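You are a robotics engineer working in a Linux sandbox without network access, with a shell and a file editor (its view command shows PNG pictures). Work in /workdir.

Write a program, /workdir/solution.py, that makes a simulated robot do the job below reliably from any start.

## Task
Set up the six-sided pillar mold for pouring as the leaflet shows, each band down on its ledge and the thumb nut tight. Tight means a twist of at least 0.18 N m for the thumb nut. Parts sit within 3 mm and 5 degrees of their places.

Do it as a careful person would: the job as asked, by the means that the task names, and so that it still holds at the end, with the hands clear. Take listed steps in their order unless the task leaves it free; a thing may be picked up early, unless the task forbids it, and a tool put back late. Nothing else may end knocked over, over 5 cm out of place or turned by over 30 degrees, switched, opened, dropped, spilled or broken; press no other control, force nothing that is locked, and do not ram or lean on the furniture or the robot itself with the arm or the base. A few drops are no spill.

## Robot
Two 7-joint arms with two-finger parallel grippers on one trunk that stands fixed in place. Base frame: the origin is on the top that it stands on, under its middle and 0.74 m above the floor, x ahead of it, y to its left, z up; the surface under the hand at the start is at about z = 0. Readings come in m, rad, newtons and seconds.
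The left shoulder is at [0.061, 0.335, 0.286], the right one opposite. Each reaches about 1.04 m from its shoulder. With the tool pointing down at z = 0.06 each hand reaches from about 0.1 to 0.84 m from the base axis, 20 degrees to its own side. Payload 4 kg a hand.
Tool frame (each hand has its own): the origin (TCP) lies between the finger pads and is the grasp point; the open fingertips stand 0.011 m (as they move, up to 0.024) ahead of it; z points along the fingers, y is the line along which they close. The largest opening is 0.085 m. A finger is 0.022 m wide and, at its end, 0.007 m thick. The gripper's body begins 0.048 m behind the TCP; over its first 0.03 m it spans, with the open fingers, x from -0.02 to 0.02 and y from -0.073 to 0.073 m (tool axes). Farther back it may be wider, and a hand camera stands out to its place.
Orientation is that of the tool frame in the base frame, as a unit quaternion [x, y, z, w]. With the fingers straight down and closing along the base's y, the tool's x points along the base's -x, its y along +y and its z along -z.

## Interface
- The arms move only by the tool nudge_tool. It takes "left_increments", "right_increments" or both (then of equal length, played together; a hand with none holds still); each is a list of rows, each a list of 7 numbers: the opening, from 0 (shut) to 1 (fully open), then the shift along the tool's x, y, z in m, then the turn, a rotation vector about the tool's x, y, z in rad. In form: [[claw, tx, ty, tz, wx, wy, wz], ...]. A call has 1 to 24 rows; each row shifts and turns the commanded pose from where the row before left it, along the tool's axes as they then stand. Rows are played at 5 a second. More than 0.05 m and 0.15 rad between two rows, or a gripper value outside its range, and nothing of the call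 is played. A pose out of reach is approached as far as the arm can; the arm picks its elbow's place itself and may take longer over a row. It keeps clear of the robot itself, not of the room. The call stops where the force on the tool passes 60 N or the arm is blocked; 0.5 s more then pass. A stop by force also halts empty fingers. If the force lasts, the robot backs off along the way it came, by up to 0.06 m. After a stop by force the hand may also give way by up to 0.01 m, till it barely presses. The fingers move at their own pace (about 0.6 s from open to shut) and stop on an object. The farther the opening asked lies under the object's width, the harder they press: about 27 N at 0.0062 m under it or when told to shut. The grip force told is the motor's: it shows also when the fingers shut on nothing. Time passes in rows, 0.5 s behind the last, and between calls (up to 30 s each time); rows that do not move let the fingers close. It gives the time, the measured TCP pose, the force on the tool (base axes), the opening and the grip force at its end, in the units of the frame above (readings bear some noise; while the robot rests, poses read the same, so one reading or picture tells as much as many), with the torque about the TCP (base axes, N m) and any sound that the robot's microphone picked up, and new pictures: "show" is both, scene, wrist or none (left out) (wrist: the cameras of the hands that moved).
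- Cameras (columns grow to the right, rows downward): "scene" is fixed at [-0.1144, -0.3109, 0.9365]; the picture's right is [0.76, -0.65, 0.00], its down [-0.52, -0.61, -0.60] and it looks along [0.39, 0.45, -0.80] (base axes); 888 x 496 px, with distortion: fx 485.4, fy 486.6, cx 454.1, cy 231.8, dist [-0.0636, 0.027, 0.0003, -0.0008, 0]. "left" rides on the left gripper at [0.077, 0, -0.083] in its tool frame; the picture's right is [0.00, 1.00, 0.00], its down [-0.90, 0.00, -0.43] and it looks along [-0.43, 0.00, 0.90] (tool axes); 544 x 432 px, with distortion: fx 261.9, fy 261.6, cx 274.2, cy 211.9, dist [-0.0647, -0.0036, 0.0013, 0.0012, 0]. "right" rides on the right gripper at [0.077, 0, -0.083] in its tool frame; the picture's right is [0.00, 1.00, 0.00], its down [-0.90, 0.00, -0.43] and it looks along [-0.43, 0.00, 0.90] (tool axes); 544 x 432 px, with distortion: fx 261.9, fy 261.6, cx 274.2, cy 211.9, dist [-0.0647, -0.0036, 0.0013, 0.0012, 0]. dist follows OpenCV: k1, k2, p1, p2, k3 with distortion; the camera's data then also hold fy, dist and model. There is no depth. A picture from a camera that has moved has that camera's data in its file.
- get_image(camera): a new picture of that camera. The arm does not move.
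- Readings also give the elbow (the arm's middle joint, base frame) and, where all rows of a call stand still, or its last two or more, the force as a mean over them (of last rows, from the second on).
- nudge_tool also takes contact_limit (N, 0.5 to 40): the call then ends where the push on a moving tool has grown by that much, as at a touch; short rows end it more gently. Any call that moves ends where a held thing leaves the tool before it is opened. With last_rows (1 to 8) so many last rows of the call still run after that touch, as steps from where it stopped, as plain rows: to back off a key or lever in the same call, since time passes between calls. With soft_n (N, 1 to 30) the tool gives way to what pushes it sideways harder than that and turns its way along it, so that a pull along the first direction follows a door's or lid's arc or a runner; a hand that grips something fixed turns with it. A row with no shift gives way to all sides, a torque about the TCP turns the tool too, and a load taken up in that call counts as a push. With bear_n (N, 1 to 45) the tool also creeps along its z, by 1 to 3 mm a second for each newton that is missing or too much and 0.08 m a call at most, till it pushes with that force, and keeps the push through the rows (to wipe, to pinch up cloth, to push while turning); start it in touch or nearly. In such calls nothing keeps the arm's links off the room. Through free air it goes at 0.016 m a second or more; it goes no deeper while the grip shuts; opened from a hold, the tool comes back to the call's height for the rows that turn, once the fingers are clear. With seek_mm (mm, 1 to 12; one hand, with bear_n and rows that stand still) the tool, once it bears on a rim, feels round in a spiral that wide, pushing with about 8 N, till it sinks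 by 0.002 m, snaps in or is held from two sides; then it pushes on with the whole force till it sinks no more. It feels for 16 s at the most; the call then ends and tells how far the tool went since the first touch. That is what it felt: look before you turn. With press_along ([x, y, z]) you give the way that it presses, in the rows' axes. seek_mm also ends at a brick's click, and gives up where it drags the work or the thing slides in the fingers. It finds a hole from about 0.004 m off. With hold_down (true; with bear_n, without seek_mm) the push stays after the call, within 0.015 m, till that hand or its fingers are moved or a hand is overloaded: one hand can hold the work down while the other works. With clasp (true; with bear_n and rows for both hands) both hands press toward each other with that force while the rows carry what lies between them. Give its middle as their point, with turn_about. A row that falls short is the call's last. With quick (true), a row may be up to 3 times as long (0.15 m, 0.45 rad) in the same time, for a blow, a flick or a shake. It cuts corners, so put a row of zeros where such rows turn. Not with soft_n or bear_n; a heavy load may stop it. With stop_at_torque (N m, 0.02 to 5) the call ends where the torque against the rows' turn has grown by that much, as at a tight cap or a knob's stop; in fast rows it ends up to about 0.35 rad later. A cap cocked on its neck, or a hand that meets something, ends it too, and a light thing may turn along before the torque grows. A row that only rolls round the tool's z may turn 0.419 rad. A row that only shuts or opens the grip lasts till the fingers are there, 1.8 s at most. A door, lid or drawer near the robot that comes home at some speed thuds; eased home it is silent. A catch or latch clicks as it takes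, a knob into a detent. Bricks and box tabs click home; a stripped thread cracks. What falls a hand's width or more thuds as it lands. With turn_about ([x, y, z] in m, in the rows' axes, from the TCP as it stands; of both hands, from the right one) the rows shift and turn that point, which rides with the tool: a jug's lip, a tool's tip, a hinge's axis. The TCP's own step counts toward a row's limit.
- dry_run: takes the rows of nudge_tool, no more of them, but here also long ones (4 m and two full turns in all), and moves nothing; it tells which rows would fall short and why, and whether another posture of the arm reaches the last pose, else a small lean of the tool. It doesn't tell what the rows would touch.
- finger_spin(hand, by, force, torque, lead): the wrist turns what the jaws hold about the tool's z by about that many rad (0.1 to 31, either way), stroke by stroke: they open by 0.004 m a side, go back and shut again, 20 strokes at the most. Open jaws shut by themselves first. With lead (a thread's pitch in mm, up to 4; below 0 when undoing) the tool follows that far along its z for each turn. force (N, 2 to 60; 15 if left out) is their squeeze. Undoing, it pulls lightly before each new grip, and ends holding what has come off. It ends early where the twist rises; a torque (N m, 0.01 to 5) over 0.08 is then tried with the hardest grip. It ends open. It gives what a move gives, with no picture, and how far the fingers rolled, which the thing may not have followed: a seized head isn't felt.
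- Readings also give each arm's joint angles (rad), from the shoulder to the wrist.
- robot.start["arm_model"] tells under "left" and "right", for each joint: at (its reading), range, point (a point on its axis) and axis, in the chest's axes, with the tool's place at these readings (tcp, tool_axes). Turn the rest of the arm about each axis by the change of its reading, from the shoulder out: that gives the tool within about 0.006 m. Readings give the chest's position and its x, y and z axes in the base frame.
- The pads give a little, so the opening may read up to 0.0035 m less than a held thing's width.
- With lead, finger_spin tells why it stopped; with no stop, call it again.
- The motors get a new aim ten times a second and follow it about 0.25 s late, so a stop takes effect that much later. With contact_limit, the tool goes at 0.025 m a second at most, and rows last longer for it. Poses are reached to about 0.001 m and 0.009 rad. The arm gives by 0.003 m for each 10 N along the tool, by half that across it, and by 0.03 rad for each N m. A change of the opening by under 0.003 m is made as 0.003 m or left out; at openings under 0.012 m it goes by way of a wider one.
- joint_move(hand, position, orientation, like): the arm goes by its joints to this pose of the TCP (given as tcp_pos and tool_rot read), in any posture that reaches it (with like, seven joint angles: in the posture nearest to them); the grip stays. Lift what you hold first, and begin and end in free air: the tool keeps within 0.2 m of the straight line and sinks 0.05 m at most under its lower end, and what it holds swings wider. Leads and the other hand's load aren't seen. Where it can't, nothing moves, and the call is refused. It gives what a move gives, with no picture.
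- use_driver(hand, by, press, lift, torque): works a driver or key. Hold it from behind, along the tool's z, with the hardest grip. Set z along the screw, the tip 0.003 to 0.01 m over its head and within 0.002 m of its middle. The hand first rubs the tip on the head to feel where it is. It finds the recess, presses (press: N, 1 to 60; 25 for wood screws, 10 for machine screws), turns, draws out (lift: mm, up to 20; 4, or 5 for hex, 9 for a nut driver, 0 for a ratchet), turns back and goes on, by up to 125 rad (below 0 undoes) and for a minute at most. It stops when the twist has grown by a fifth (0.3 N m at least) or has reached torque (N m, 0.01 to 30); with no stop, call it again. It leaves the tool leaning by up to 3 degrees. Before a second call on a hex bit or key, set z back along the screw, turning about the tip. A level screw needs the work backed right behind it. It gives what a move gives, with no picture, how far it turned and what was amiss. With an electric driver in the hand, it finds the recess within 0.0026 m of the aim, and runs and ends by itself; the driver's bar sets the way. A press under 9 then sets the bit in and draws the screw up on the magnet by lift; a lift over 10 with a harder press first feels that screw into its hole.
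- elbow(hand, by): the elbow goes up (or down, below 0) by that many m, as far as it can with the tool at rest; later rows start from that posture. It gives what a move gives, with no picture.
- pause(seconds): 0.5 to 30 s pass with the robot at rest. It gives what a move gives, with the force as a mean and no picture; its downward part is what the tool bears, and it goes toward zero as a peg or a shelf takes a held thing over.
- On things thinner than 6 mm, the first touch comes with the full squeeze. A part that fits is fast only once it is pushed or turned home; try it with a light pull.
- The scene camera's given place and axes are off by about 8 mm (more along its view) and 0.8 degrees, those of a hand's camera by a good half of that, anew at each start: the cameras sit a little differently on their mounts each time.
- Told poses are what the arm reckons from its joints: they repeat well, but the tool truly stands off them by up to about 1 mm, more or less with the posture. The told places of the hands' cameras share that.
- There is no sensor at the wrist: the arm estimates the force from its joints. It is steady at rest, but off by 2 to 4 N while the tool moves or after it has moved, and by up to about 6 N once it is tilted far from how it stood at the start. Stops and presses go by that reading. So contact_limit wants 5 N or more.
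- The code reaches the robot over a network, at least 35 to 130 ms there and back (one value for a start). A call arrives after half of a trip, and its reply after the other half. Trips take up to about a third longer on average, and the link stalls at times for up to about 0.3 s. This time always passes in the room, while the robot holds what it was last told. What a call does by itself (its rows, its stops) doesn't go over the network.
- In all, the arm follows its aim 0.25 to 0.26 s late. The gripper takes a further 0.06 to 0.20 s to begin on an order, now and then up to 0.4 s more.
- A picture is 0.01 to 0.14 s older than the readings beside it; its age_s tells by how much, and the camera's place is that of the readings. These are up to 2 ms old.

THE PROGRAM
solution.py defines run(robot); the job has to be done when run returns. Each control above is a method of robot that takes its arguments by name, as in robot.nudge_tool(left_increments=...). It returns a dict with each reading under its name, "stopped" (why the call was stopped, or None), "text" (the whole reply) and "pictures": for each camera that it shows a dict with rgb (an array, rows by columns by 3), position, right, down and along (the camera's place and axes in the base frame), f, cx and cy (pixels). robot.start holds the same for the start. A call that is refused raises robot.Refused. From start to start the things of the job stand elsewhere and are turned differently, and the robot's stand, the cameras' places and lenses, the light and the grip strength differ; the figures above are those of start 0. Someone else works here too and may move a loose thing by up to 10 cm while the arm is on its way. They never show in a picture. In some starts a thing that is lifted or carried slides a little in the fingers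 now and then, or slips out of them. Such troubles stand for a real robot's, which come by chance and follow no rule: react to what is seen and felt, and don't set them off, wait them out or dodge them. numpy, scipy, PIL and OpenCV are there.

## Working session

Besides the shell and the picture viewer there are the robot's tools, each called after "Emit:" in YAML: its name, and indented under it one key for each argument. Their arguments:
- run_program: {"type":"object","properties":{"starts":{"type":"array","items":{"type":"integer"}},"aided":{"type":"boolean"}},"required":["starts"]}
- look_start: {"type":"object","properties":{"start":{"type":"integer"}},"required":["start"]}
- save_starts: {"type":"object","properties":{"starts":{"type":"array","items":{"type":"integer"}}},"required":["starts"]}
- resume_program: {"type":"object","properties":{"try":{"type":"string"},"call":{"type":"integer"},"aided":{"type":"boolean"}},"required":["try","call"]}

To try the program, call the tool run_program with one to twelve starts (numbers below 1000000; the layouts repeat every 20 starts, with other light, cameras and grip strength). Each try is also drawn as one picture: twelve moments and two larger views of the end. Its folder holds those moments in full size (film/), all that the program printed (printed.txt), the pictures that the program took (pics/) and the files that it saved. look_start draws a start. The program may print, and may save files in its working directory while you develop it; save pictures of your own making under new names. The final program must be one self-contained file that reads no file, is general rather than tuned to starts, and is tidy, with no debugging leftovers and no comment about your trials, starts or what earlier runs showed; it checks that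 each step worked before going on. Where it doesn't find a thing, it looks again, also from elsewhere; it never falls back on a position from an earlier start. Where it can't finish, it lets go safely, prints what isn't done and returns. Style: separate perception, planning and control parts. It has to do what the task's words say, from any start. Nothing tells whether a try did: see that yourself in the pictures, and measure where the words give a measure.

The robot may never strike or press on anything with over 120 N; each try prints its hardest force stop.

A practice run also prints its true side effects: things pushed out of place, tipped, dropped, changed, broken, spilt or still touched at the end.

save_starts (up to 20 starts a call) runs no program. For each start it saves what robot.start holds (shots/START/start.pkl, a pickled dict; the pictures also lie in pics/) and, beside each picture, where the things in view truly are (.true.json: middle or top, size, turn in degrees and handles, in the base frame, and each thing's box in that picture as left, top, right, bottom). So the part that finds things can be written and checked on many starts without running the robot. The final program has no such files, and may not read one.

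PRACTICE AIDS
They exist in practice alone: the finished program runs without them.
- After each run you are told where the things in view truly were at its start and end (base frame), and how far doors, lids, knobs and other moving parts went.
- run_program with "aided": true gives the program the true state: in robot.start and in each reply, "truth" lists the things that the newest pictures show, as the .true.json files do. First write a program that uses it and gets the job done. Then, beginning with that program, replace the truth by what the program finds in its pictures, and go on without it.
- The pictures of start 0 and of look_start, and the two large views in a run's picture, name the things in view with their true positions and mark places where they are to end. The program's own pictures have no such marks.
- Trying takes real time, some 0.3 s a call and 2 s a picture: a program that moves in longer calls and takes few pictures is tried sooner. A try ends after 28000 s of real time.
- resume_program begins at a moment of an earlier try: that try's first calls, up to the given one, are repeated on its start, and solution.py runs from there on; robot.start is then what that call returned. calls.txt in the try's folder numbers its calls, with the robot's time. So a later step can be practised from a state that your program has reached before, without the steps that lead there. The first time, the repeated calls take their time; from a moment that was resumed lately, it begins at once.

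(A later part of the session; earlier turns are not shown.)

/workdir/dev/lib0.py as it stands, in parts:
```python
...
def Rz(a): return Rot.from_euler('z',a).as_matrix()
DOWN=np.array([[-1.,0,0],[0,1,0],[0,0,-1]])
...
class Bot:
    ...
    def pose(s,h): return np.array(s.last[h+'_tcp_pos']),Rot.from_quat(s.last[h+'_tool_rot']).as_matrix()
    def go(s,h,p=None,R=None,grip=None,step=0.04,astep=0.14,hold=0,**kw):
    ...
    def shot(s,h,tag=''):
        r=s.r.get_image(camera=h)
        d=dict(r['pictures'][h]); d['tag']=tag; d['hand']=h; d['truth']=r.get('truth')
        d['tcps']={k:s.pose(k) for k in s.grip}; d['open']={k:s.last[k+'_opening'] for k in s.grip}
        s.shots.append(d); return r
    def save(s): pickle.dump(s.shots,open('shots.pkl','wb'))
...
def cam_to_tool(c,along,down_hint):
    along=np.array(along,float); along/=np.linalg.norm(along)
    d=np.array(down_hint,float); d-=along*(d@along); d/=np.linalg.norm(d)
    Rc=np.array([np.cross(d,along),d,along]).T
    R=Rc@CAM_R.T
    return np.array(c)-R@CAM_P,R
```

View /workdir/view/l1.png

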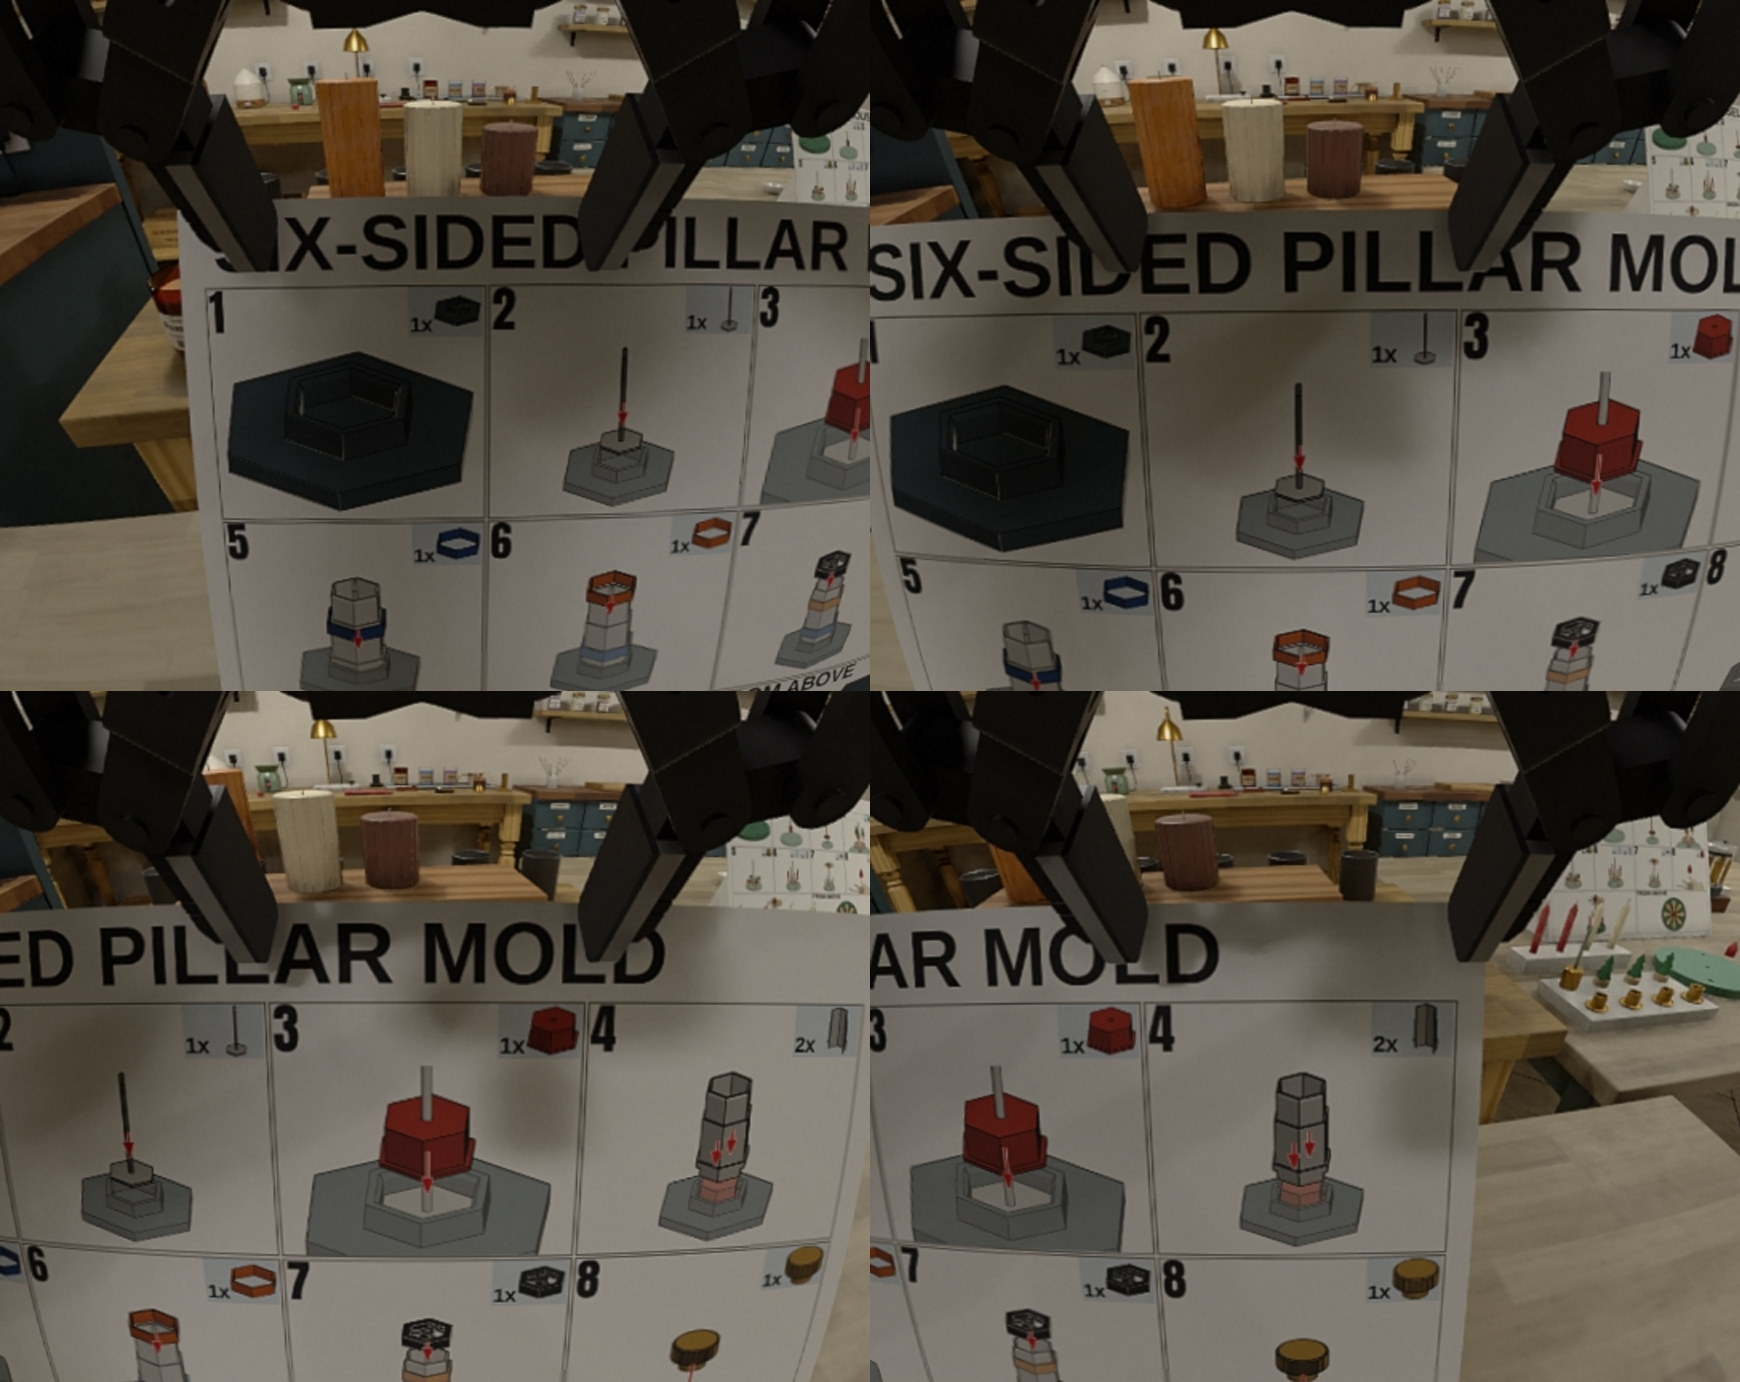

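```bash
cd /workdir && cat > dev/exp1.py <<'EOF'
def wrap(a,p=2*np.pi): return (a+p/2)%p-p/2
KNOWN={}
def note(r):
    t=r.get('truth') or []
    halves=[x for x in t if x['name']=='mold half']
    for x in t:
        if x['name']!='mold half': KNOWN[x['name']]=x
    return t
def best_yaw(psi,period,p,h):
    az=np.arctan2(p[1]-(0.33 if h=='left' else -0.33),p[0]-0.06)+np.pi
    return az+wrap(psi-az,period)
def run(robot):
    b=Bot(robot); h='left'; o='right'
    note(robot.start); 
    halves=[x for x in robot.start['truth'] if x['name']=='mold half']
    F=np.array(KNOWN['mold foot']['centre']); Fy=np.radians(KNOWN['mold foot']['yaw'])
    b.go(o,[0.36,-0.3,0.3])
    po,Ro=cam_to_tool([0.36,-0.28,0.17],F+[0,0,0.06]-np.array([0.36,-0.28,0.17]),[0,0,-1])
    b.go(o,[0.36,-0.3,0.3],Rz(-np.pi/2)@DOWN)
    b.go(o,po,Ro)
    def look(tag,*names):
        r=b.shot(o,tag); note(r)
        for x in r['truth']:
            if x['name'] in names+('mold foot',): print('   ',tag,x['name'],x['centre'],x['yaw'],x.get('tilt'))
    def pick(name,z,pre,grip,period=np.pi/3,x=None,off=0):
        x=x or KNOWN[name]; c=np.array(x['centre']); psi=np.radians(x['yaw'])
        c=c+Rz(psi)@[0,off,0]
        y=best_yaw(psi,period,c,h)
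        b.go(h,[*b.cmd[h][0][:2],0.26])
        b.go(h,[c[0],c[1],0.26],Rz(y)@DOWN,pre)
        r=b.shot(h,name+' pre')
        t=[q for q in r['truth'] if q['name']==name]; x=min(t,key=lambda q:np.linalg.norm(np.array(q['centre'])-c))
        c=np.array(x['centre']); psi=np.radians(x['yaw']); c=c+Rz(psi)@[0,off,0]; y=best_yaw(psi,period,c,h)
        b.go(h,[c[0],c[1],0.26],Rz(y)@DOWN,pre)
        b.go(h,[c[0],c[1],z+0.03]); b.go(h,[c[0],c[1],z],step=0.01)
        b.go(h,grip=grip,hold=3)
        b.go(h,[c[0],c[1],0.26]); b.shot(h,name+' held')
        return y-psi
    y0=best_yaw(Fy,np.pi/3,F,h); R0=Rz(y0)@DOWN
    def over(z,R=R0,c=F): b.go(h,[c[0],c[1],0.26],R); b.go(h,[c[0],c[1],z])
    def down(z,c=F,lim=8): b.go(h,[c[0],c[1],z],step=0.004,contact_limit=lim)
    def up(): b.go(h,[*b.cmd[h][0][:2],0.26])
    pick('wick pin',0.105,0.4,0); over(0.14); b.shot(h,'pin over'); look('pin over','wick pin'); down(0.112); look('pin down','wick pin'); b.go(h,grip=0.4,hold=2); up(); look('pin done','wick pin')
    pick('mold seal',0.034,0.8,0.039/0.085); over(0.182); b.shot(h,'seal over'); look('seal over','mold seal'); down(0.098); look('seal down','mold seal','wick pin'); b.go(h,grip=0.7,hold=3); print(b.last['text']); up(); look('seal done','mold seal','wick pin')
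    for k,x in enumerate(halves):
        rel=pick('mold half',0.118,0.3,0,np.pi,x,0.0082)
        if k==0: yh=y0-rel
        else: yh+=np.pi
        c=F+Rz(yh)@[0,0.0224,0]; R=Rz(best_yaw(yh+rel,2*np.pi,F,h))@DOWN
        over(0.17,R,c); b.shot(h,'half over'); look('half over','mold half'); down(0.13,c); look('half down','mold half'); b.go(h,grip=0.15,hold=2); up(); look('half done','mold half','mold seal','wick pin')
    pick('wide band',0.024,1,0); over(0.165); b.shot(h,'wide over'); look('wide over','wide band'); down(0.097); look('wide down','wide band'); b.go(h,grip=1,hold=3); print(b.last['text']); up(); look('wide done','wide band','mold half')
    pick('narrow band',0.024,1,0); over(0.165); look('narrow over','narrow band'); down(0.11); look('narrow down','narrow band'); b.go(h,grip=1,hold=3); up(); look('narrow done','narrow band','wide band','mold half')
    b.go(o,[0.3,-0.45,0.3])
    pick('centering cap',0.024,1,0); over(0.175); b.go(o,po,Ro); b.shot(h,'cap over'); look('cap over','centering cap'); down(0.13); look('cap down','centering cap'); b.go(h,grip=1,hold=3); up(); look('cap done','centering cap','wick pin','mold half')
    pick('thumb nut',0.031,0.7,0); over(0.18); b.shot(h,'nut over'); look('nut over','thumb nut'); down(0.15,lim=6); look('nut down','thumb nut')
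    for i in range(3):
        b.last=robot.finger_spin(hand=h,by=31,force=15,torque=0.25,lead=1.0); print(b.last['text']); look('nut spun','thumb nut','centering cap','mold half')
    b.cmd[h]=b.pose(h); b.grip[h]=0.7; up(); look('end','thumb nut')
    b.save()
EOF
cat dev/lib0.py dev/exp1.py > solution.py
```

```text
(no output)
```

Emit:
run_program:
  starts: [2]
  aided: true

```text
start 2: the program ran to its end; ended at 156 s after 178 calls; force stops 0; side effects: none; picture: runs/007_start2/film.png
truly, at the start (base frame, m): mold foot middle [0.393, 0.024, 0.015], turned -71.0 degrees; wick pin middle [0.404, 0.206, 0.064], turned 93.0 degrees; mold seal middle [0.313, 0.289, 0.012], turned -161.0 degrees; mold half middle [0.262, 0.11, 0.055], turned 84.0 degrees; mold half middle [0.334, 0.446, 0.055], turned 71.0 degrees; wide band middle [0.246, -0.013, 0.008], turned 2.0 degrees; narrow band middle [0.111, -0.028, 0.008], turned -36.0 degrees; centering cap middle [0.474, -0.166, 0.008], turned 177.0 degrees; thumb nut middle [0.151, 0.102, 0.01], turned 83.0 degrees; leaflet middle [0.613, 0.158, 0.133], turned -93.0 degrees
truly, at the end (base frame, m): mold foot middle [0.393, 0.024, 0.015], turned -71.0 degrees; wick pin middle [0.409, 0.202, 0.064], turned 100.0 degrees; mold seal middle [0.336, 0.348, 0.012], turned -173.0 degrees; mold half middle [0.262, 0.11, 0.055], turned 84.0 degrees; mold half middle [0.338, 0.196, 0.013], turned -171.0 degrees; wide band middle [0.246, -0.013, 0.008], turned 2.0 degrees; narrow band middle [0.111, -0.028, 0.008], turned -36.0 degrees; centering cap middle [0.474, -0.166, 0.008], turned 177.0 degrees; thumb nut middle [0.151, 0.102, 0.01], turned 83.0 degrees; leaflet middle [0.613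, 0.158, 0.133], turned -93.0 degrees
t [0.151, 0.102, 0.01] 83.0 0
time_s: 152.8
left_tcp_pos: [0.266, 0.2144, 0.2037]
left_tool_rot: [-0.638, 0.766, -0.073, 0.022]
left_force: [-1.1, 0.6, 1.4]
left_mean force: [-1.04, 0.58, 1.54]
left_torque: [-0.15, -0.1, -0.03]
left_opening: 0.0
left_finger_force: 25.7
left_joint angles: [1.236, 1.314, 2.632, 2.389, -0.686, 2.051, -3.058]
left_elbow: [0.2102, -0.0489, 0.389]
right_tcp_pos: [0.3708, -0.188, 0.1057]
right_tool_rot: [0.487, 0.437, 0.563, -0.505]
right_force: [1.1, -4.6, 2.1]
right_mean force: [0.96, -4.55, 1.96]
right_torque: [-0.1, -0.02, 0.38]
right_opening: 0.0852
right_finger_force: 0.1
right_joint angles: [-1.176, 1.688, -0.771, 2.032, -0.517, 0.846, 2.733]
right_elbow: [0.214, -0.719, 0.2412]
chest position: [0.0001, -0.0001, 0.2858]
chest axes: [[1.0, 0.0, 0.0], [0.0, 1.0, 0.0], [0.0, 0.0, 1.0]]
fingers rolled: 0.0
strokes: 0
stopped: the jaws are shut, and hold nothing
    nut spun mold foot [0.393, 0.024, 0.015] -71.0 0
    nut spun mold half [0.262, 0.11, 0.055] 84.0 0
    nut spun mold half [0.338, 0.196, 0.013] -171.0 93
    nut spun centering cap [0.474, -0.166, 0.008] 177.0 0
    nut spun thumb nut [0.151, 0.102, 0.01] 83.0 0
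time_s: 155.0
left_tcp_pos: [0.266, 0.2144, 0.2037]
left_tool_rot: [-0.638, 0.766, -0.073, 0.022]
left_force: [-0.9, 0.6, 1.6]
left_mean force: [-1.03, 0.59, 1.53]
left_torque: [-0.15, -0.08, -0.02]
left_opening: 0.0
left_finger_force: 25.4
left_joint angles: [1.236, 1.314, 2.632, 2.389, -0.686, 2.051, -3.058]
left_elbow: [0.2102, -0.0489, 0.389]
right_tcp_pos: [0.3708, -0.188, 0.1057]
right_tool_rot: [0.487, 0.437, 0.563, -0.505]
right_force: [0.9, -4.5, 2.1]
right_mean force: [0.95, -4.58, 1.95]
right_torque: [-0.1, -0.01, 0.36]
right_opening: 0.0852
right_finger_force: 0.0
right_joint angles: [-1.176, 1.688, -0.771, 2.032, -0.517, 0.846, 2.733]
right_elbow: [0.214, -0.719, 0.2412]
chest position: [0.0001, -0.0001, 0.2858]
chest axes: [[1.0, 0.0, 0.0], [0.0, 1.0, 0.0], [0.0, 0.0, 1.0]]
fingers rolled: 0.0
strokes: 0
stopped: the jaws are shut, and hold nothing
    nut spun mold foot [0.393, 0.024, 0.015] -71.0 0
    nut spun mold half [0.262, 0.11, 0.055] 84.0 0
    nut spun mold half [0.338, 0.196, 0.013] -171.0 93
    nut spun centering cap [0.474, -0.166, 0.008] 177.0 0
    nut spun thumb nut [0.151, 0.102, 0.01] 83.0 0
left t 156.4 err [ -0.4   0.9 -47. ] [-0.09 -0.07 -0.  ] F [-0.7, -1.1, 0.1] op 0.0592 0.0
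    end mold foot [0.393, 0.024, 0.015] -71.0 0
    end thumb nut [0.151, 0.102, 0.01] 83.0 0
```

```bash
cd /workdir && grep -v '^left_\|^right_\|^chest' runs/007_start2/printed.txt | cut -c1-190 | head -60
```

```text
right t 2.3 err [ 0.6 -0.4 -0.1] [ 0.11 -0.   -0.  ] F [0.4, 1.4, -0.8] op 0.0852 0.1
right t 5.3 err [ 0.7 -0.2 -0.6] [ 0.    0.   -0.08] F [-0.9, 1.3, -0.3] op 0.0852 0.0
right t 8.7 err [ 0.4 -0.   0.2] [ 0.09 -0.06 -0.19] F [0.0, -6.1, 1.9] op 0.0852 0.0
left t 9.5 err [0.3 0.5 0. ] [ 0.    0.   -0.11] F [0.2, -0.1, 1.8] op 0.0852 0.0
left t 13.0 err [ 13.3 190.7  -0.2] [ 2.400e-01 -6.000e-02 -7.176e+01] F [-0.8, -0.1, 0.7] op 0.0345 0.0
left t 13.9 err [ 11.2 189.8  -0.4] [  0.21  -0.18 -71.19] F [-0.7, 0.2, 0.1] op 0.0345 0.0
left t 14.7 err [  8.9 175.8 113.3] [ 0.01  0.16 -0.09] F [-0.4, 0.4, 1.1] op 0.0345 0.1
left t 15.9 err [  5.6 162.1 130.2] [-0.06 -0.81 -0.49] F [-0.1, 1.0, 1.1] op 0.0345 0.0
left t 17.6 err [ 0.   0.1 -0.1] [-0.07  0.09 -0.  ] F [-0.1, 1.1, 1.1] op 0.0 28.0
left t 18.4 err [  4.8 158.9 -25.1] [-0.07  0.09 -0.49] F [0.0, 1.6, 0.7] op 0.0 28.3
left t 19.3 err [ 14.7 338.9 -24.9] [  0.07  -0.9  -28.24] F [-0.1, 1.0, 0.7] op 0.0 28.2
left t 20.1 err [ 13.4 334.7  93.4] [0.09 0.07 0.  ] F [-0.1, 1.1, 0.5] op 0.0 27.3
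    pin over mold foot [0.393, 0.024, 0.015] -71.0 0
    pin over wick pin [0.404, 0.206, 0.064] 93.0 0
left t 25.1 err [  6.2 310.7 108.1] [-0.22 -0.8  -0.98] F [0.4, 0.9, 1.8] op 0.0 28.5
    pin down mold foot [0.393, 0.024, 0.015] -71.0 0
    pin down wick pin [0.404, 0.206, 0.064] 93.0 0
left t 26.8 err [0. 0. 0.] [0. 0. 0.] F [0.3, 0.9, 1.6] op 0.0341 0.1
left t 27.6 err [ -1.9   1.1 -30.2] [ 0.01 -0.   -0.48] F [-0.4, -0.5, -0.2] op 0.0341 0.0
    pin done mold foot [0.393, 0.024, 0.015] -71.0 0
    pin done wick pin [0.404, 0.206, 0.064] 93.0 0
left t 28.5 err [ -0.3   0.8 -20.6] [0. 0. 0.] F [-0.1, -0.2, -1.0] op 0.0341 0.0
left t 29.8 err [ 82.6  48.3 -20.6] [   1.55   -1.71 -119.7 ] F [0.5, -0.7, -0.2] op 0.068 0.0
left t 30.7 err [ 80.8  48.4 -20.9] [   2.11   -1.75 -119.21] F [-0.2, 0.2, 0.4] op 0.068 0.1
left t 32.3 err [-0.6  0.4 -0.1] [ 0.07 -0.09  0.  ] F [-0.8, -0.6, 2.0] op 0.068 0.1
left t 33.5 err [0.7 0.3 0.6] [ 0.01  0.16 -0.  ] F [-2.2, -1.3, 3.0] op 0.068 0.0
left t 35.3 err [0.7 0.3 0.7] [ 0.01  0.16 -0.  ] F [-2.1, -1.3, 3.2] op 0.0387 0.1
left t 37.1 err [ 0.2 -0.6  0.1] [0.09 0.07 0.  ] F [-1.3, -0.5, -0.4] op 0.0387 0.0
left t 38.0 err [-7.710e+01  2.563e+02  1.000e-01] [  0.26  -2.03 -28.17] F [-1.3, 1.1, 0.9] op 0.0387 0.0
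left t 38.8 err [-77.4 254.9  76.9] [-0.09 -0.07 -0.  ] F [-1.2, 1.3, 1.1] op 0.0387 0.0
    seal over mold foot [0.393, 0.024, 0.015] -71.0 0
    seal over mold seal [0.336, 0.348, 0.012] -173.0 0
left t 43.1 err [-77.1 247.3 150.6] [-0.42 -0.37 -1.06] F [-0.9, 0.9, 2.5] op 0.0387 0.0
    seal down mold foot [0.393, 0.024, 0.015] -71.0 0
    seal down wick pin [0.404, 0.206, 0.064] 93.0 0
    seal down mold seal [0.336, 0.348, 0.012] -173.0 0
left t 45.0 err [0.  0.1 0. ] [ 0.01  0.16 -0.  ] F [-1.0, 1.0, 2.4] op 0.0601 0.1
time_s: 45.0
left joints allow a turn about the tool's z of: [6.283, 0.0]
left t 45.8 err [-0.7  1.1 -5.9] [0.09 0.07 0.  ] F [-1.0, 0.3, 0.4] op 0.0601 0.1
    seal done mold foot [0.393, 0.024, 0.015] -71.0 0
    seal done wick pin [0.404, 0.206, 0.064] 93.0 0
    seal done mold seal [0.336, 0.348, 0.012] -173.0 0
left t 46.7 err [-0.6  1.1 -6.1] [ 0.01  0.16 -0.  ] F [-0.8, 0.2, 0.4] op 0.0601 0.1
left t 48.0 err [ 59.7 160.4  -6.3] [-0.39 -2.82 -4.23] F [-0.4, 0.3, 0.5] op 0.026 0.1
left t 48.9 err [ 58.4 158.2  -7.3] [-0.39 -2.82 -4.23] F [-0.2, 0.1, 1.0] op 0.026 0.1
left t 49.7 err [ 54.1 152.   99.6] [-0.34 -0.29 -0.49] F [-0.2, 1.5, 1.5] op 0.026 0.1
left t 50.7 err [ 50.6 146.6 122.1] [ 0.02  0.16 -0.  ] F [0.0, 0.7, 1.8] op 0.026 0.0
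left t 52.3 err [0. 0. 0.] [0. 0. 0.] F [0.1, 0.7, 1.9] op 0.0 27.8
left t 53.1 err [ 48.9 145.1 -19.6] [0. 0. 0.] F [0.3, 1.2, 1.2] op 0.0 28.0
left t 54.0 err [-69.1 239.3 -19.5] [ -0.07  -3.08 -29.7 ] F [0.4, 1.3, 1.2] op 0.0 27.8
left t 54.8 err [-69.3 238.3  69.5] [-0.15  0.01 -0.42] F [-0.2, 0.6, 1.2] op 0.0 28.0
    half over mold foot [0.393, 0.024, 0.015] -71.0 0
    half over mold half [0.262, 0.11, 0.055] 84.0 0
    half over mold half [0.334, 0.446, 0.055] 71.0 0
left t 58.0 err [-69.3 233.  103. ] [-0.27 -0.39 -0.58] F [-0.4, 0.5, 1.8] op 0.0 27.6
    half down mold foot [0.393, 0.024, 0.015] -71.0 0
    half down mold half [0.262, 0.11, 0.055] 84.0 0
    half down mold half [0.334, 0.446, 0.055] 71.0 0
left t 59.6 err [0. 0. 0.] [0. 0. 0.] F [-0.2, 0.5, 1.8] op 0.0127 0.0
```

View /workdir/runs/007_start2/film.png

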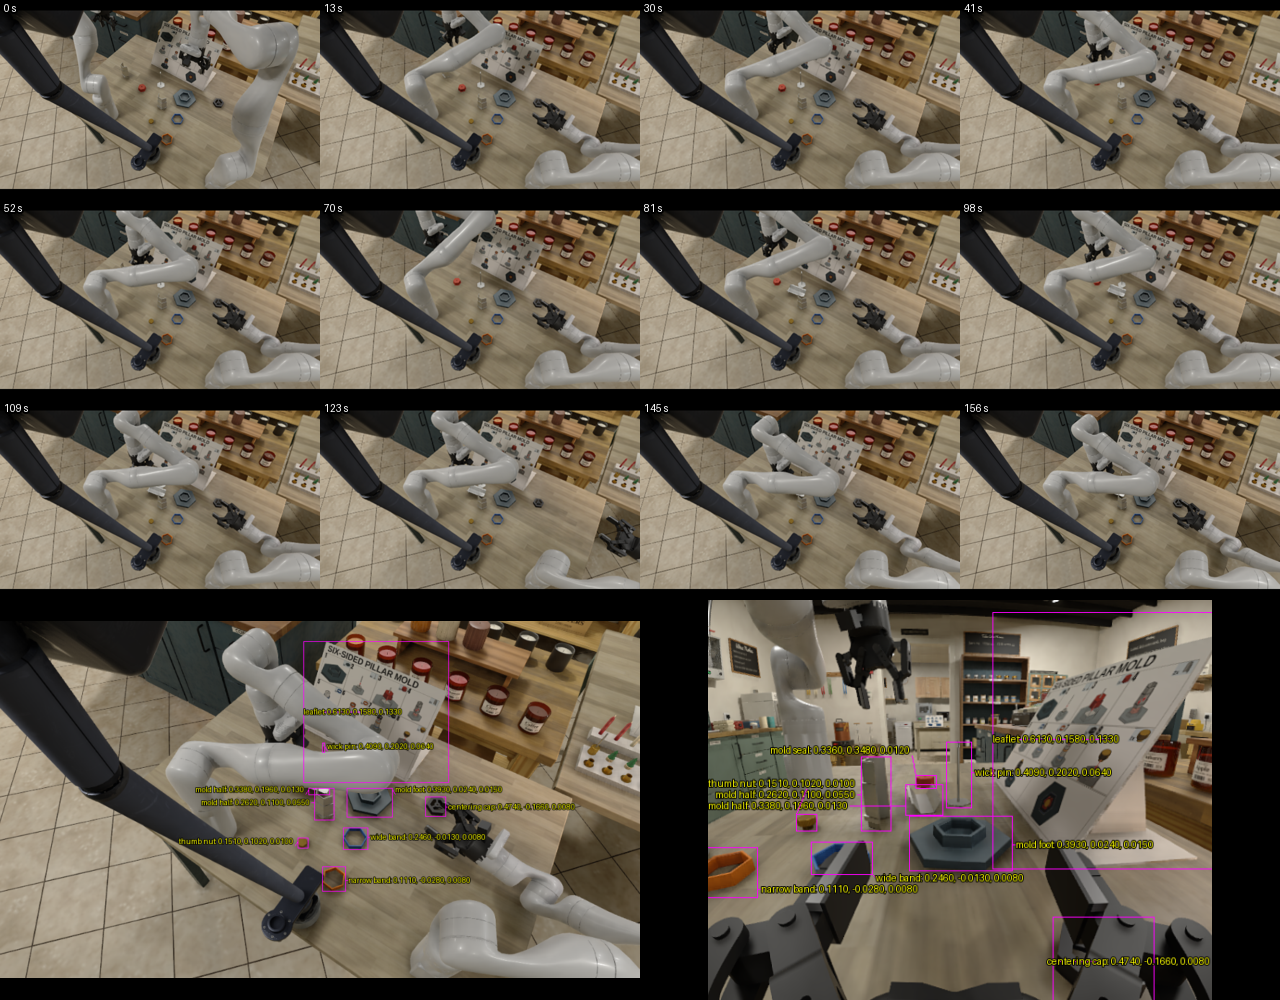

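```bash
cd /workdir && python -c "
import pickle,numpy as np
np.set_printoptions(precision=4,suppress=True,linewidth=200)
for n in (0,2,7):
  st=pickle.load(open(f'shots/{n}/start.pkl','rb'))
  if n==0: print(st.keys()); print(st['text'][-1500:])
  for h in ('left','right'):
    m=st['arm_model'][h]
    print(h, {k:v for k,v in m.items() if k!='joints'})
    for j in m['joints']: print('  ',j)
" | cut -c1-260; grep -n 'joint angles\|elbow' runs/007_start2/printed.txt | head; head -30 runs/007_start2/calls.txt | cut -c1-200
```

```text
dict_keys(['stopped', 'text', 'time_s', 'left_tcp_pos', 'left_tool_rot', 'left_force', 'left_torque', 'left_opening', 'left_finger_force', 'left_joint angles', 'left_elbow', 'right_tcp_pos', 'right_tool_rot', 'right_force', 'right_torque', 'right_opening', 'ri
time_s: 0.0
left_tcp_pos: [0.4991, 0.4526, 0.3357]
left_tool_rot: [-0.001, 1.0, -0.001, 0.002]
left_force: [0.0, 0.0, 0.0]
left_torque: [0.0, 0.0, 0.0]
left_opening: 0.085
left_finger_force: 0.0
left_joint angles: [0.12, 0.372, 0.604, 1.358, -0.211, 1.473, -2.674]
left_elbow: [0.216, 0.3169, 0.6759]
right_tcp_pos: [0.3759, -0.0009, 0.2609]
right_tool_rot: [0.0, 1.0, 0.0, 0.0]
right_force: [0.0, 0.0, 0.0]
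right_torque: [0.0, 0.0, 0.0]
right_opening: 0.085
right_finger_force: 0.0
right_joint angles: [0.771, 0.391, -0.045, 1.518, 0.019, 1.232, 2.321]
right_elbow: [0.1789, -0.222, 0.6748]
chest position: [-0.0001, 0.0001, 0.2857]
chest axes: [[1.0, -0.0004, 0.0], [0.0004, 1.0, 0.0], [0.0, 0.0, 1.0]]
left {'at': [0.12113, 0.37245, 0.60319, 1.35699, -0.21136, 1.47358, -2.67297], 'range': [[-3.05433, 3.05433], [-2.19911, 2.19911], [-3.05433, 3.05433], [0.03491, 2.53073], [-3.05433, 3.05433], [-2.04204, 2.04204], [-3.05433, 3.05433]], 'point': [[0.06, 0.33, -
46:left_joint angles: [1.037, 1.241, 2.492, 2.149, -0.745, 2.053, -3.056]
47:left_elbow: [0.2779, -0.0051, 0.4181]
55:right_joint angles: [-0.979, 1.527, -0.522, 2.039, -0.822, 1.063, 3.06]
56:right_elbow: [0.2891, -0.6821, 0.3071]
133:left_joint angles: [0.948, 1.272, 2.471, 2.197, -0.813, 2.049, -3.063]
134:left_elbow: [0.3092, 0.0121, 0.406]
142:right_joint angles: [-0.979, 1.527, -0.524, 2.039, -0.824, 1.061, 3.06]
143:right_elbow: [0.2891, -0.6821, 0.3071]
218:left_joint angles: [1.236, 1.314, 2.632, 2.389, -0.686, 2.051, -3.058]
219:left_elbow: [0.2102, -0.0489, 0.389]
1 2.3 s nudge_tool
2 5.3 s nudge_tool
3 8.7 s nudge_tool
4 9.5 s nudge_tool
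5 13.0 s nudge_tool
6 13.1 s get_image
7 13.9 s nudge_tool
8 14.7 s nudge_tool
9 15.9 s nudge_tool
10 17.6 s nudge_tool
11 18.4 s nudge_tool
12 18.5 s get_image
13 19.3 s nudge_tool
14 20.1 s nudge_tool
15 20.2 s get_image
16 20.3 s get_image
17 21.5 s nudge_tool
18 22.7 s nudge_tool
19 23.9 s nudge_tool
20 25.1 s nudge_tool
21 25.2 s get_image
22 26.8 s nudge_tool
23 27.6 s nudge_tool
24 27.7 s get_image
25 28.5 s nudge_tool
26 29.8 s nudge_tool
27 29.9 s get_image
28 30.7 s nudge_tool
29 32.3 s nudge_tool
30 33.5 s nudge_toolTraceback (most recent call last):
  File "<string>", line 10, in <module>
    for j in m['joints']: print('  ',j)
             ~^^^^^^^^^^
KeyError: 'joints'
```

```bash
cd /workdir && python -c "
import pickle,numpy as np
np.set_printoptions(precision=4,suppress=True,linewidth=200)
st=pickle.load(open(f'shots/0/start.pkl','rb'))
print(list(st.keys()))
for h in ('left','right'):
    m=st['arm_model'][h]
    for k,v in m.items(): print(h,k,np.array(v).round(4).tolist())
for n in range(20):
  st=pickle.load(open(f'shots/{n}/start.pkl','rb'))
  print(n,st['left_tcp_pos'],st['left_joint angles'],st['right_tcp_pos'],st['right_joint angles'])
" | cut -c1-330; sed -n 36,62p runs/007_start2/printed.txt | cut -c1-200
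```

```text
['stopped', 'text', 'time_s', 'left_tcp_pos', 'left_tool_rot', 'left_force', 'left_torque', 'left_opening', 'left_finger_force', 'left_joint angles', 'left_elbow', 'right_tcp_pos', 'right_tool_rot', 'right_force', 'right_torque', 'right_opening', 'right_finger_force', 'right_joint angles', 'right_elbow', 'chest position', 'chest
left at [0.1211, 0.3724, 0.6032, 1.357, -0.2114, 1.4736, -2.673]
left range [[-3.0543, 3.0543], [-2.1991, 2.1991], [-3.0543, 3.0543], [0.0349, 2.5307], [-3.0543, 3.0543], [-2.042, 2.042], [-3.0543, 3.0543]]
left point [[0.06, 0.33, -0.1283], [0.0606, 0.3353, 0.0], [0.1374, 0.3324, 0.196], [0.2161, 0.3176, 0.3906], [0.4038, 0.4058, 0.3695], [0.4979, 0.4534, 0.3594], [0.4985, 0.453, 0.1919]]
left axis [[0.0, 0.0, -1.0], [0.1208, 0.9927, 0.0], [0.3612, -0.0439, 0.9315], [-0.4251, 0.8813, 0.2064], [0.8877, 0.4505, -0.0952], [-0.4528, 0.8916, -0.0025], [0.0028, -0.0014, -1.0]]
    seal down mold seal [0.336, 0.348, 0.012] -173.0 0
left t 45.0 err [0.  0.1 0. ] [ 0.01  0.16 -0.  ] F [-1.0, 1.0, 2.4] op 0.0601 0.1
time_s: 45.0
left_tcp_pos: [0.3159, 0.2714, 0.2486]
left_tool_rot: [-0.641, 0.767, -0.018, 0.011]
left_force: [-1.0, 1.0, 2.4]
left_mean force: [-0.99, 0.96, 2.48]
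left_torque: [-0.08, 0.02, 0.09]
left_opening: 0.0601
left_finger_force: 0.1
left_joint angles: [1.037, 1.241, 2.492, 2.149, -0.745, 2.053, -3.056]
left_elbow: [0.2779, -0.0051, 0.4181]
right_tcp_pos: [0.3702, -0.1876, 0.1055]
right_tool_rot: [0.488, 0.437, 0.563, -0.504]
right_force: [0.0, -5.9, 2.2]
right_mean force: [0.06, -5.9, 2.13]
right_torque: [0.05, 0.28, 0.02]
right_opening: 0.0852
right_finger_force: 0.1
right_joint angles: [-0.979, 1.527, -0.522, 2.039, -0.822, 1.063, 3.06]
right_elbow: [0.2891, -0.6821, 0.3071]
left joints allow a turn about the tool's z of: [6.283, 0.0]
chest position: [0.0001, -0.0001, 0.2858]
chest axes: [[1.0, 0.0, 0.0], [0.0, 1.0, 0.0], [0.0, 0.0, 1.0]]
left t 45.8 err [-0.7  1.1 -5.9] [0.09 0.07 0.  ] F [-1.0, 0.3, 0.4] op 0.0601 0.1
    seal done mold foot [0.393, 0.024, 0.015] -71.0 0
    seal done wick pin [0.404, 0.206, 0.064] 93.0 0Traceback (most recent call last):
  File "<string>", line 8, in <module>
    for k,v in m.items(): print(h,k,np.array(v).round(4).tolist())
                                    ~~~~~~~~~~~~~~~~~^^^
numpy._core._exceptions._UFuncOutputCastingError: Cannot cast ufunc 'multiply' output from dtype('float64') to dtype('bool') with casting rule 'same_kind'
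```

```bash
cd /workdir && python -c "
import pickle,numpy as np
np.set_printoptions(precision=4,suppress=True,linewidth=200)
st=pickle.load(open(f'shots/0/start.pkl','rb'))
print(list(st.keys())[18:])
for h in ('left','right'):
    m=st['arm_model'][h]
    for k,v in m.items():
        if h=='right' or k not in ('at','range','point','axis'): print(h,k,v)
for n in range(20):
  st=pickle.load(open(f'shots/{n}/start.pkl','rb'))
  print(n,st['left_tcp_pos'],st['left_joint angles'],st['right_tcp_pos'],st['right_joint angles'])
" | cut -c1-330
```

```text
['right_elbow', 'chest position', 'chest axes', 'pictures', 'arm_model']
left slides [False, False, False, False, False, False, False]
left tcp [0.4989, 0.4528, 0.0499]
left tool_axes [[-1.0, -0.0014, -0.0028], [-0.0014, 1.0, -0.0014], [0.0028, -0.0014, -1.0]]
right at [0.77196, 0.39183, -0.0452, 1.51809, 0.01868, 1.23273, 2.32146]
right range [[-3.05433, 3.05433], [-2.19911, 2.19911], [-3.05433, 3.05433], [0.03491, 2.53073], [-3.05433, 3.05433], [-2.04204, 2.04204], [-3.05433, 3.05433]]
right point [[0.06, -0.33, -0.1283], [0.0637, -0.3339, 0.0], [0.1258, -0.2824, 0.1945], [0.1787, -0.222, 0.389], [0.3082, -0.0738, 0.3199], [0.3762, -0.0007, 0.2847], [0.376, -0.0007, 0.1172]]
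right axis [[0.0, 0.0, 1.0], [-0.6976, 0.7165, 0.0], [-0.2736, -0.2664, -0.9242], [-0.7268, 0.6866, 0.0173], [-0.6435, -0.6896, 0.3323], [-0.7312, 0.6822, -0.0003], [0.0002, 0.0007, 1.0]]
right slides [False, False, False, False, False, False, False]
right tcp [0.376, -0.0008, -0.0248]
right tool_axes [[-1.0, 0.0001, 0.0002], [0.0001, 1.0, -0.0007], [-0.0002, -0.0007, -1.0]]
0 [0.4991, 0.4526, 0.3357] [0.12, 0.372, 0.604, 1.358, -0.211, 1.473, -2.674] [0.3759, -0.0009, 0.2609] [0.771, 0.391, -0.045, 1.518, 0.019, 1.232, 2.321]
1 [0.4857, 0.2445, 0.3243] [-0.347, 0.408, -0.822, 1.424, 0.298, 1.436, 2.67] [0.3666, -0.0836, 0.3255] [0.468, 0.218, -0.26, 1.56, 0.056, 1.372, 2.409]
2 [0.4333, 0.6151, 0.2672] [-0.464, 0.417, 0.286, 1.468, -0.12, 1.274, -2.377] [0.3761, -0.0011, 0.3037] [0.757, 0.365, -0.066, 1.419, 0.023, 1.36, 2.318]
3 [0.4514, 0.0899, 0.3189] [0.295, 0.389, -0.384, 1.363, 0.145, 1.415, 2.466] [0.5487, -0.3795, 0.2488] [0.529, 0.668, 1.14, 1.447, -0.609, 1.408, -2.52]
4 [0.4423, 0.1252, 0.2597] [0.117, 0.391, -0.529, 1.587, 0.206, 1.216, 2.457] [0.452, -0.3013, 0.3016] [-0.805, 0.658, -1.531, 1.6, 0.658, 1.522, 2.388]
5 [0.4341, 0.1519, 0.2727] [-0.033, 0.358, -0.656, 1.616, 0.227, 1.246, 2.477] [0.4843, -0.2472, 0.3279] [-0.51, 0.52, -1.164, 1.417, 0.476, 1.508, 2.51]
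6 [0.4475, 0.1051, 0.2449] [0.199, 0.429, -0.475, 1.569, 0.206, 1.192, 2.429] [0.4489, -0.3066, 0.3132] [-0.831, 0.637, -1.541, 1.585, 0.639, 1.541, 2.417]
7 [0.4263, 0.529, 0.2561] [-0.122, 0.321, 0.508, 1.676, -0.168, 1.187, -2.471] [0.3749, 0.0353, 0.3209] [0.876, 0.417, 0.031, 1.281, -0.012, 1.445, 2.292]
8 [0.3767, -0.0016, 0.2419] [0.902, 0.408, 0.143, 1.557, -0.061, 1.178, 2.393] [0.4697, -0.464, 0.2545] [0.232, 0.4, 0.785, 1.639, -0.297, 1.227, -2.527]
9 [0.367, 0.0809, 0.3268] [0.449, 0.223, -0.291, 1.55, 0.065, 1.377, 2.396] [0.4573, -0.2941, 0.2411] [-0.747, 0.675, -1.389, 1.721, 0.684, 1.34, 2.361]
10 [0.5242, 0.2628, 0.2745] [-0.483, 0.654, -1.134, 1.421, 0.592, 1.436, 2.494] [0.4413, -0.1313, 0.2611] [0.049, 0.398, -0.614, 1.593, 0.241, 1.227, 2.429]
11 [0.4133, 0.201, 0.3439] [0.019, 0.18, -0.398, 1.559, 0.07, 1.419, 2.721] [0.4404, -0.133, 0.334] [-0.009, 0.363, -0.709, 1.417, 0.236, 1.449, 2.445]
12 [0.456, 0.2955, 0.2784] [2.307, -0.848, 1.393, 1.7, 0.833, 1.618, 2.192] [0.4497, -0.0959, 0.2673] [0.19, 0.435, -0.524, 1.497, 0.223, 1.269, 2.402]
13 [0.4431, 0.1231, 0.2444] [0.077, 0.424, -0.602, 1.609, 0.255, 1.185, 2.409] [0.4769, -0.2602, 0.3445] [-0.565, 0.504, -1.21, 1.4, 0.469, 1.552, 2.532]
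14 [0.4821, 0.5167, 0.3281] [0.016, 0.401, 0.675, 1.356, -0.248, 1.468, -2.498] [0.3758, 0.0222, 0.3287] [0.846, 0.389, 0.014, 1.299, -0.007, 1.45, 2.311]
15 [0.4905, 0.2342, 0.2442] [-0.513, 0.716, -1.299, 1.581, 0.698, 1.386, 2.283] [0.4985, -0.2175, 0.2825] [-0.372, 0.562, -1.038, 1.463, 0.487, 1.389, 2.456]
16 [0.3919, 0.2414, 0.313] [-0.787, 0.372, -1.408, 1.714, 0.374, 1.379, 2.457] [0.493, -0.2283, 0.2798] [-0.325, 0.482, -0.862, 1.496, 0.37, 1.333, 2.573]
17 [0.4079, 0.2132, 0.3482] [0.03, 0.148, -0.344, 1.573, 0.051, 1.428, 2.765] [0.4382, -0.1389, 0.3037] [-0.033, 0.368, -0.714, 1.511, 0.243, 1.351, 2.442]
18 [0.5035, 0.2968, 0.2962] [-0.618, 0.593, -1.189, 1.456, 0.55, 1.456, 2.573] [0.4526, -0.0804, 0.3022] [0.34, 0.408, -0.342, 1.384, 0.134, 1.372, 2.457]
19 [0.4143, 0.198, 0.3275] [-0.106, 0.211, -0.571, 1.592, 0.117, 1.374, 2.665] [0.4955, -0.2219, 0.2783] [-0.342, 0.517, -0.932, 1.485, 0.419, 1.349, 2.522]
```

```bash
cd /workdir && cat > dev/crops.py <<'EOF'
import json,glob,cv2,numpy as np,sys
name=sys.argv[1]; ims=[]
for n in range(20):
    for cam in ('left','right'):
        t=json.load(open(f'shots/{n}/pics/000_{cam}.true.json'))
        t=t['things'] if isinstance(t,dict) else t
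        im=cv2.imread(f'shots/{n}/pics/000_{cam}.png')
        for x in t:
            if x['name']==name:
                k=[k for k in x if 'box' in k][0]; l,tp,r,b=x[k]
                if b>400 or (b>260 and 120<l<420) or l<3 or r>540 or tp<3: continue
                o=cv2.getRectSubPix(im,(130,130),((l+r)/2,(tp+b)/2)); o=cv2.resize(o,(260,260),interpolation=cv2.INTER_CUBIC)
                cv2.putText(o,f'{n}{cam[0]}',(3,16),0,0.6,(0,255,0),1); ims.append(o)
ims=ims[:28]
while len(ims)%7: ims.append(ims[0]*0)
cv2.imwrite(sys.argv[2],np.vstack([np.hstack(ims[i:i+7]) for i in range(0,len(ims),7)]))
EOF
python dev/crops.py 'mold half' view/a.png; python dev/crops.py 'wick pin' view/b.png
```

```text
Traceback (most recent call last):
  File "/workdir/dev/crops.py", line 10, in <module>
    k=[k for k in x if 'box' in k][0]; l,tp,r,b=x[k]
      ~~~~~~~~~~~~~~~~~~~~~~~~~~~~^^^
IndexError: list index out of range
Traceback (most recent call last):
  File "/workdir/dev/crops.py", line 10, in <module>
    k=[k for k in x if 'box' in k][0]; l,tp,r,b=x[k]
      ~~~~~~~~~~~~~~~~~~~~~~~~~~~~^^^
IndexError: list index out of range
```

View /workdir/view/a.png

```text
The path /workdir/view/a.png does not exist. Please provide a valid path.
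```

View /workdir/view/b.png

```text
The path /workdir/view/b.png does not exist. Please provide a valid path.
```

```bash
cd /workdir && head -c 700 shots/0/pics/000_right.true.json
```

```text
{"time_s": 0.0, "things": [{"name": "mold foot", "centre": [0.355, 0.058, 0.015], "size": [0.143, 0.124, 0.03], "yaw": -83.0, "tilt": 0, "foot_top_z": [0.0, 0.03], "box": [264, 79, 380, 187]}, {"name": "wick pin", "centre": [0.26, 0.389, 0.064], "size": [0.055, 0.047, 0.128], "yaw": -117.0, "tilt": 0, "foot_top_z": [0.0, 0.128], "box": [550, 46, 583, 97]}, {"name": "mold seal", "centre": [0.364, 0.416, 0.012], "size": [0.055, 0.047, 0.024], "yaw": -113.0, "tilt": 0, "foot_top_z": [0.0, 0.024], "box": [547, 128, 590, 171]}, {"name": "mold half", "centre": [0.145, 0.212, 0.055], "size": [0.066, 0.028, 0.11], "yaw": -168.0, "tilt": 0, "foot_top_z": [0.0, 0.11], "box": [463, -39, 504, -20]}, {"n
```

```bash
cd /workdir && sed -i "s/k=\[k for k in x if 'box' in k\]\[0\]; l,tp,r,b=x\[k\]/if 'box' not in x: continue\n                l,tp,r,b=x['box']/" dev/crops.py && python dev/crops.py 'mold half' view/a.png; python dev/crops.py 'wick pin' view/b.png
```

```text
(no output)
```

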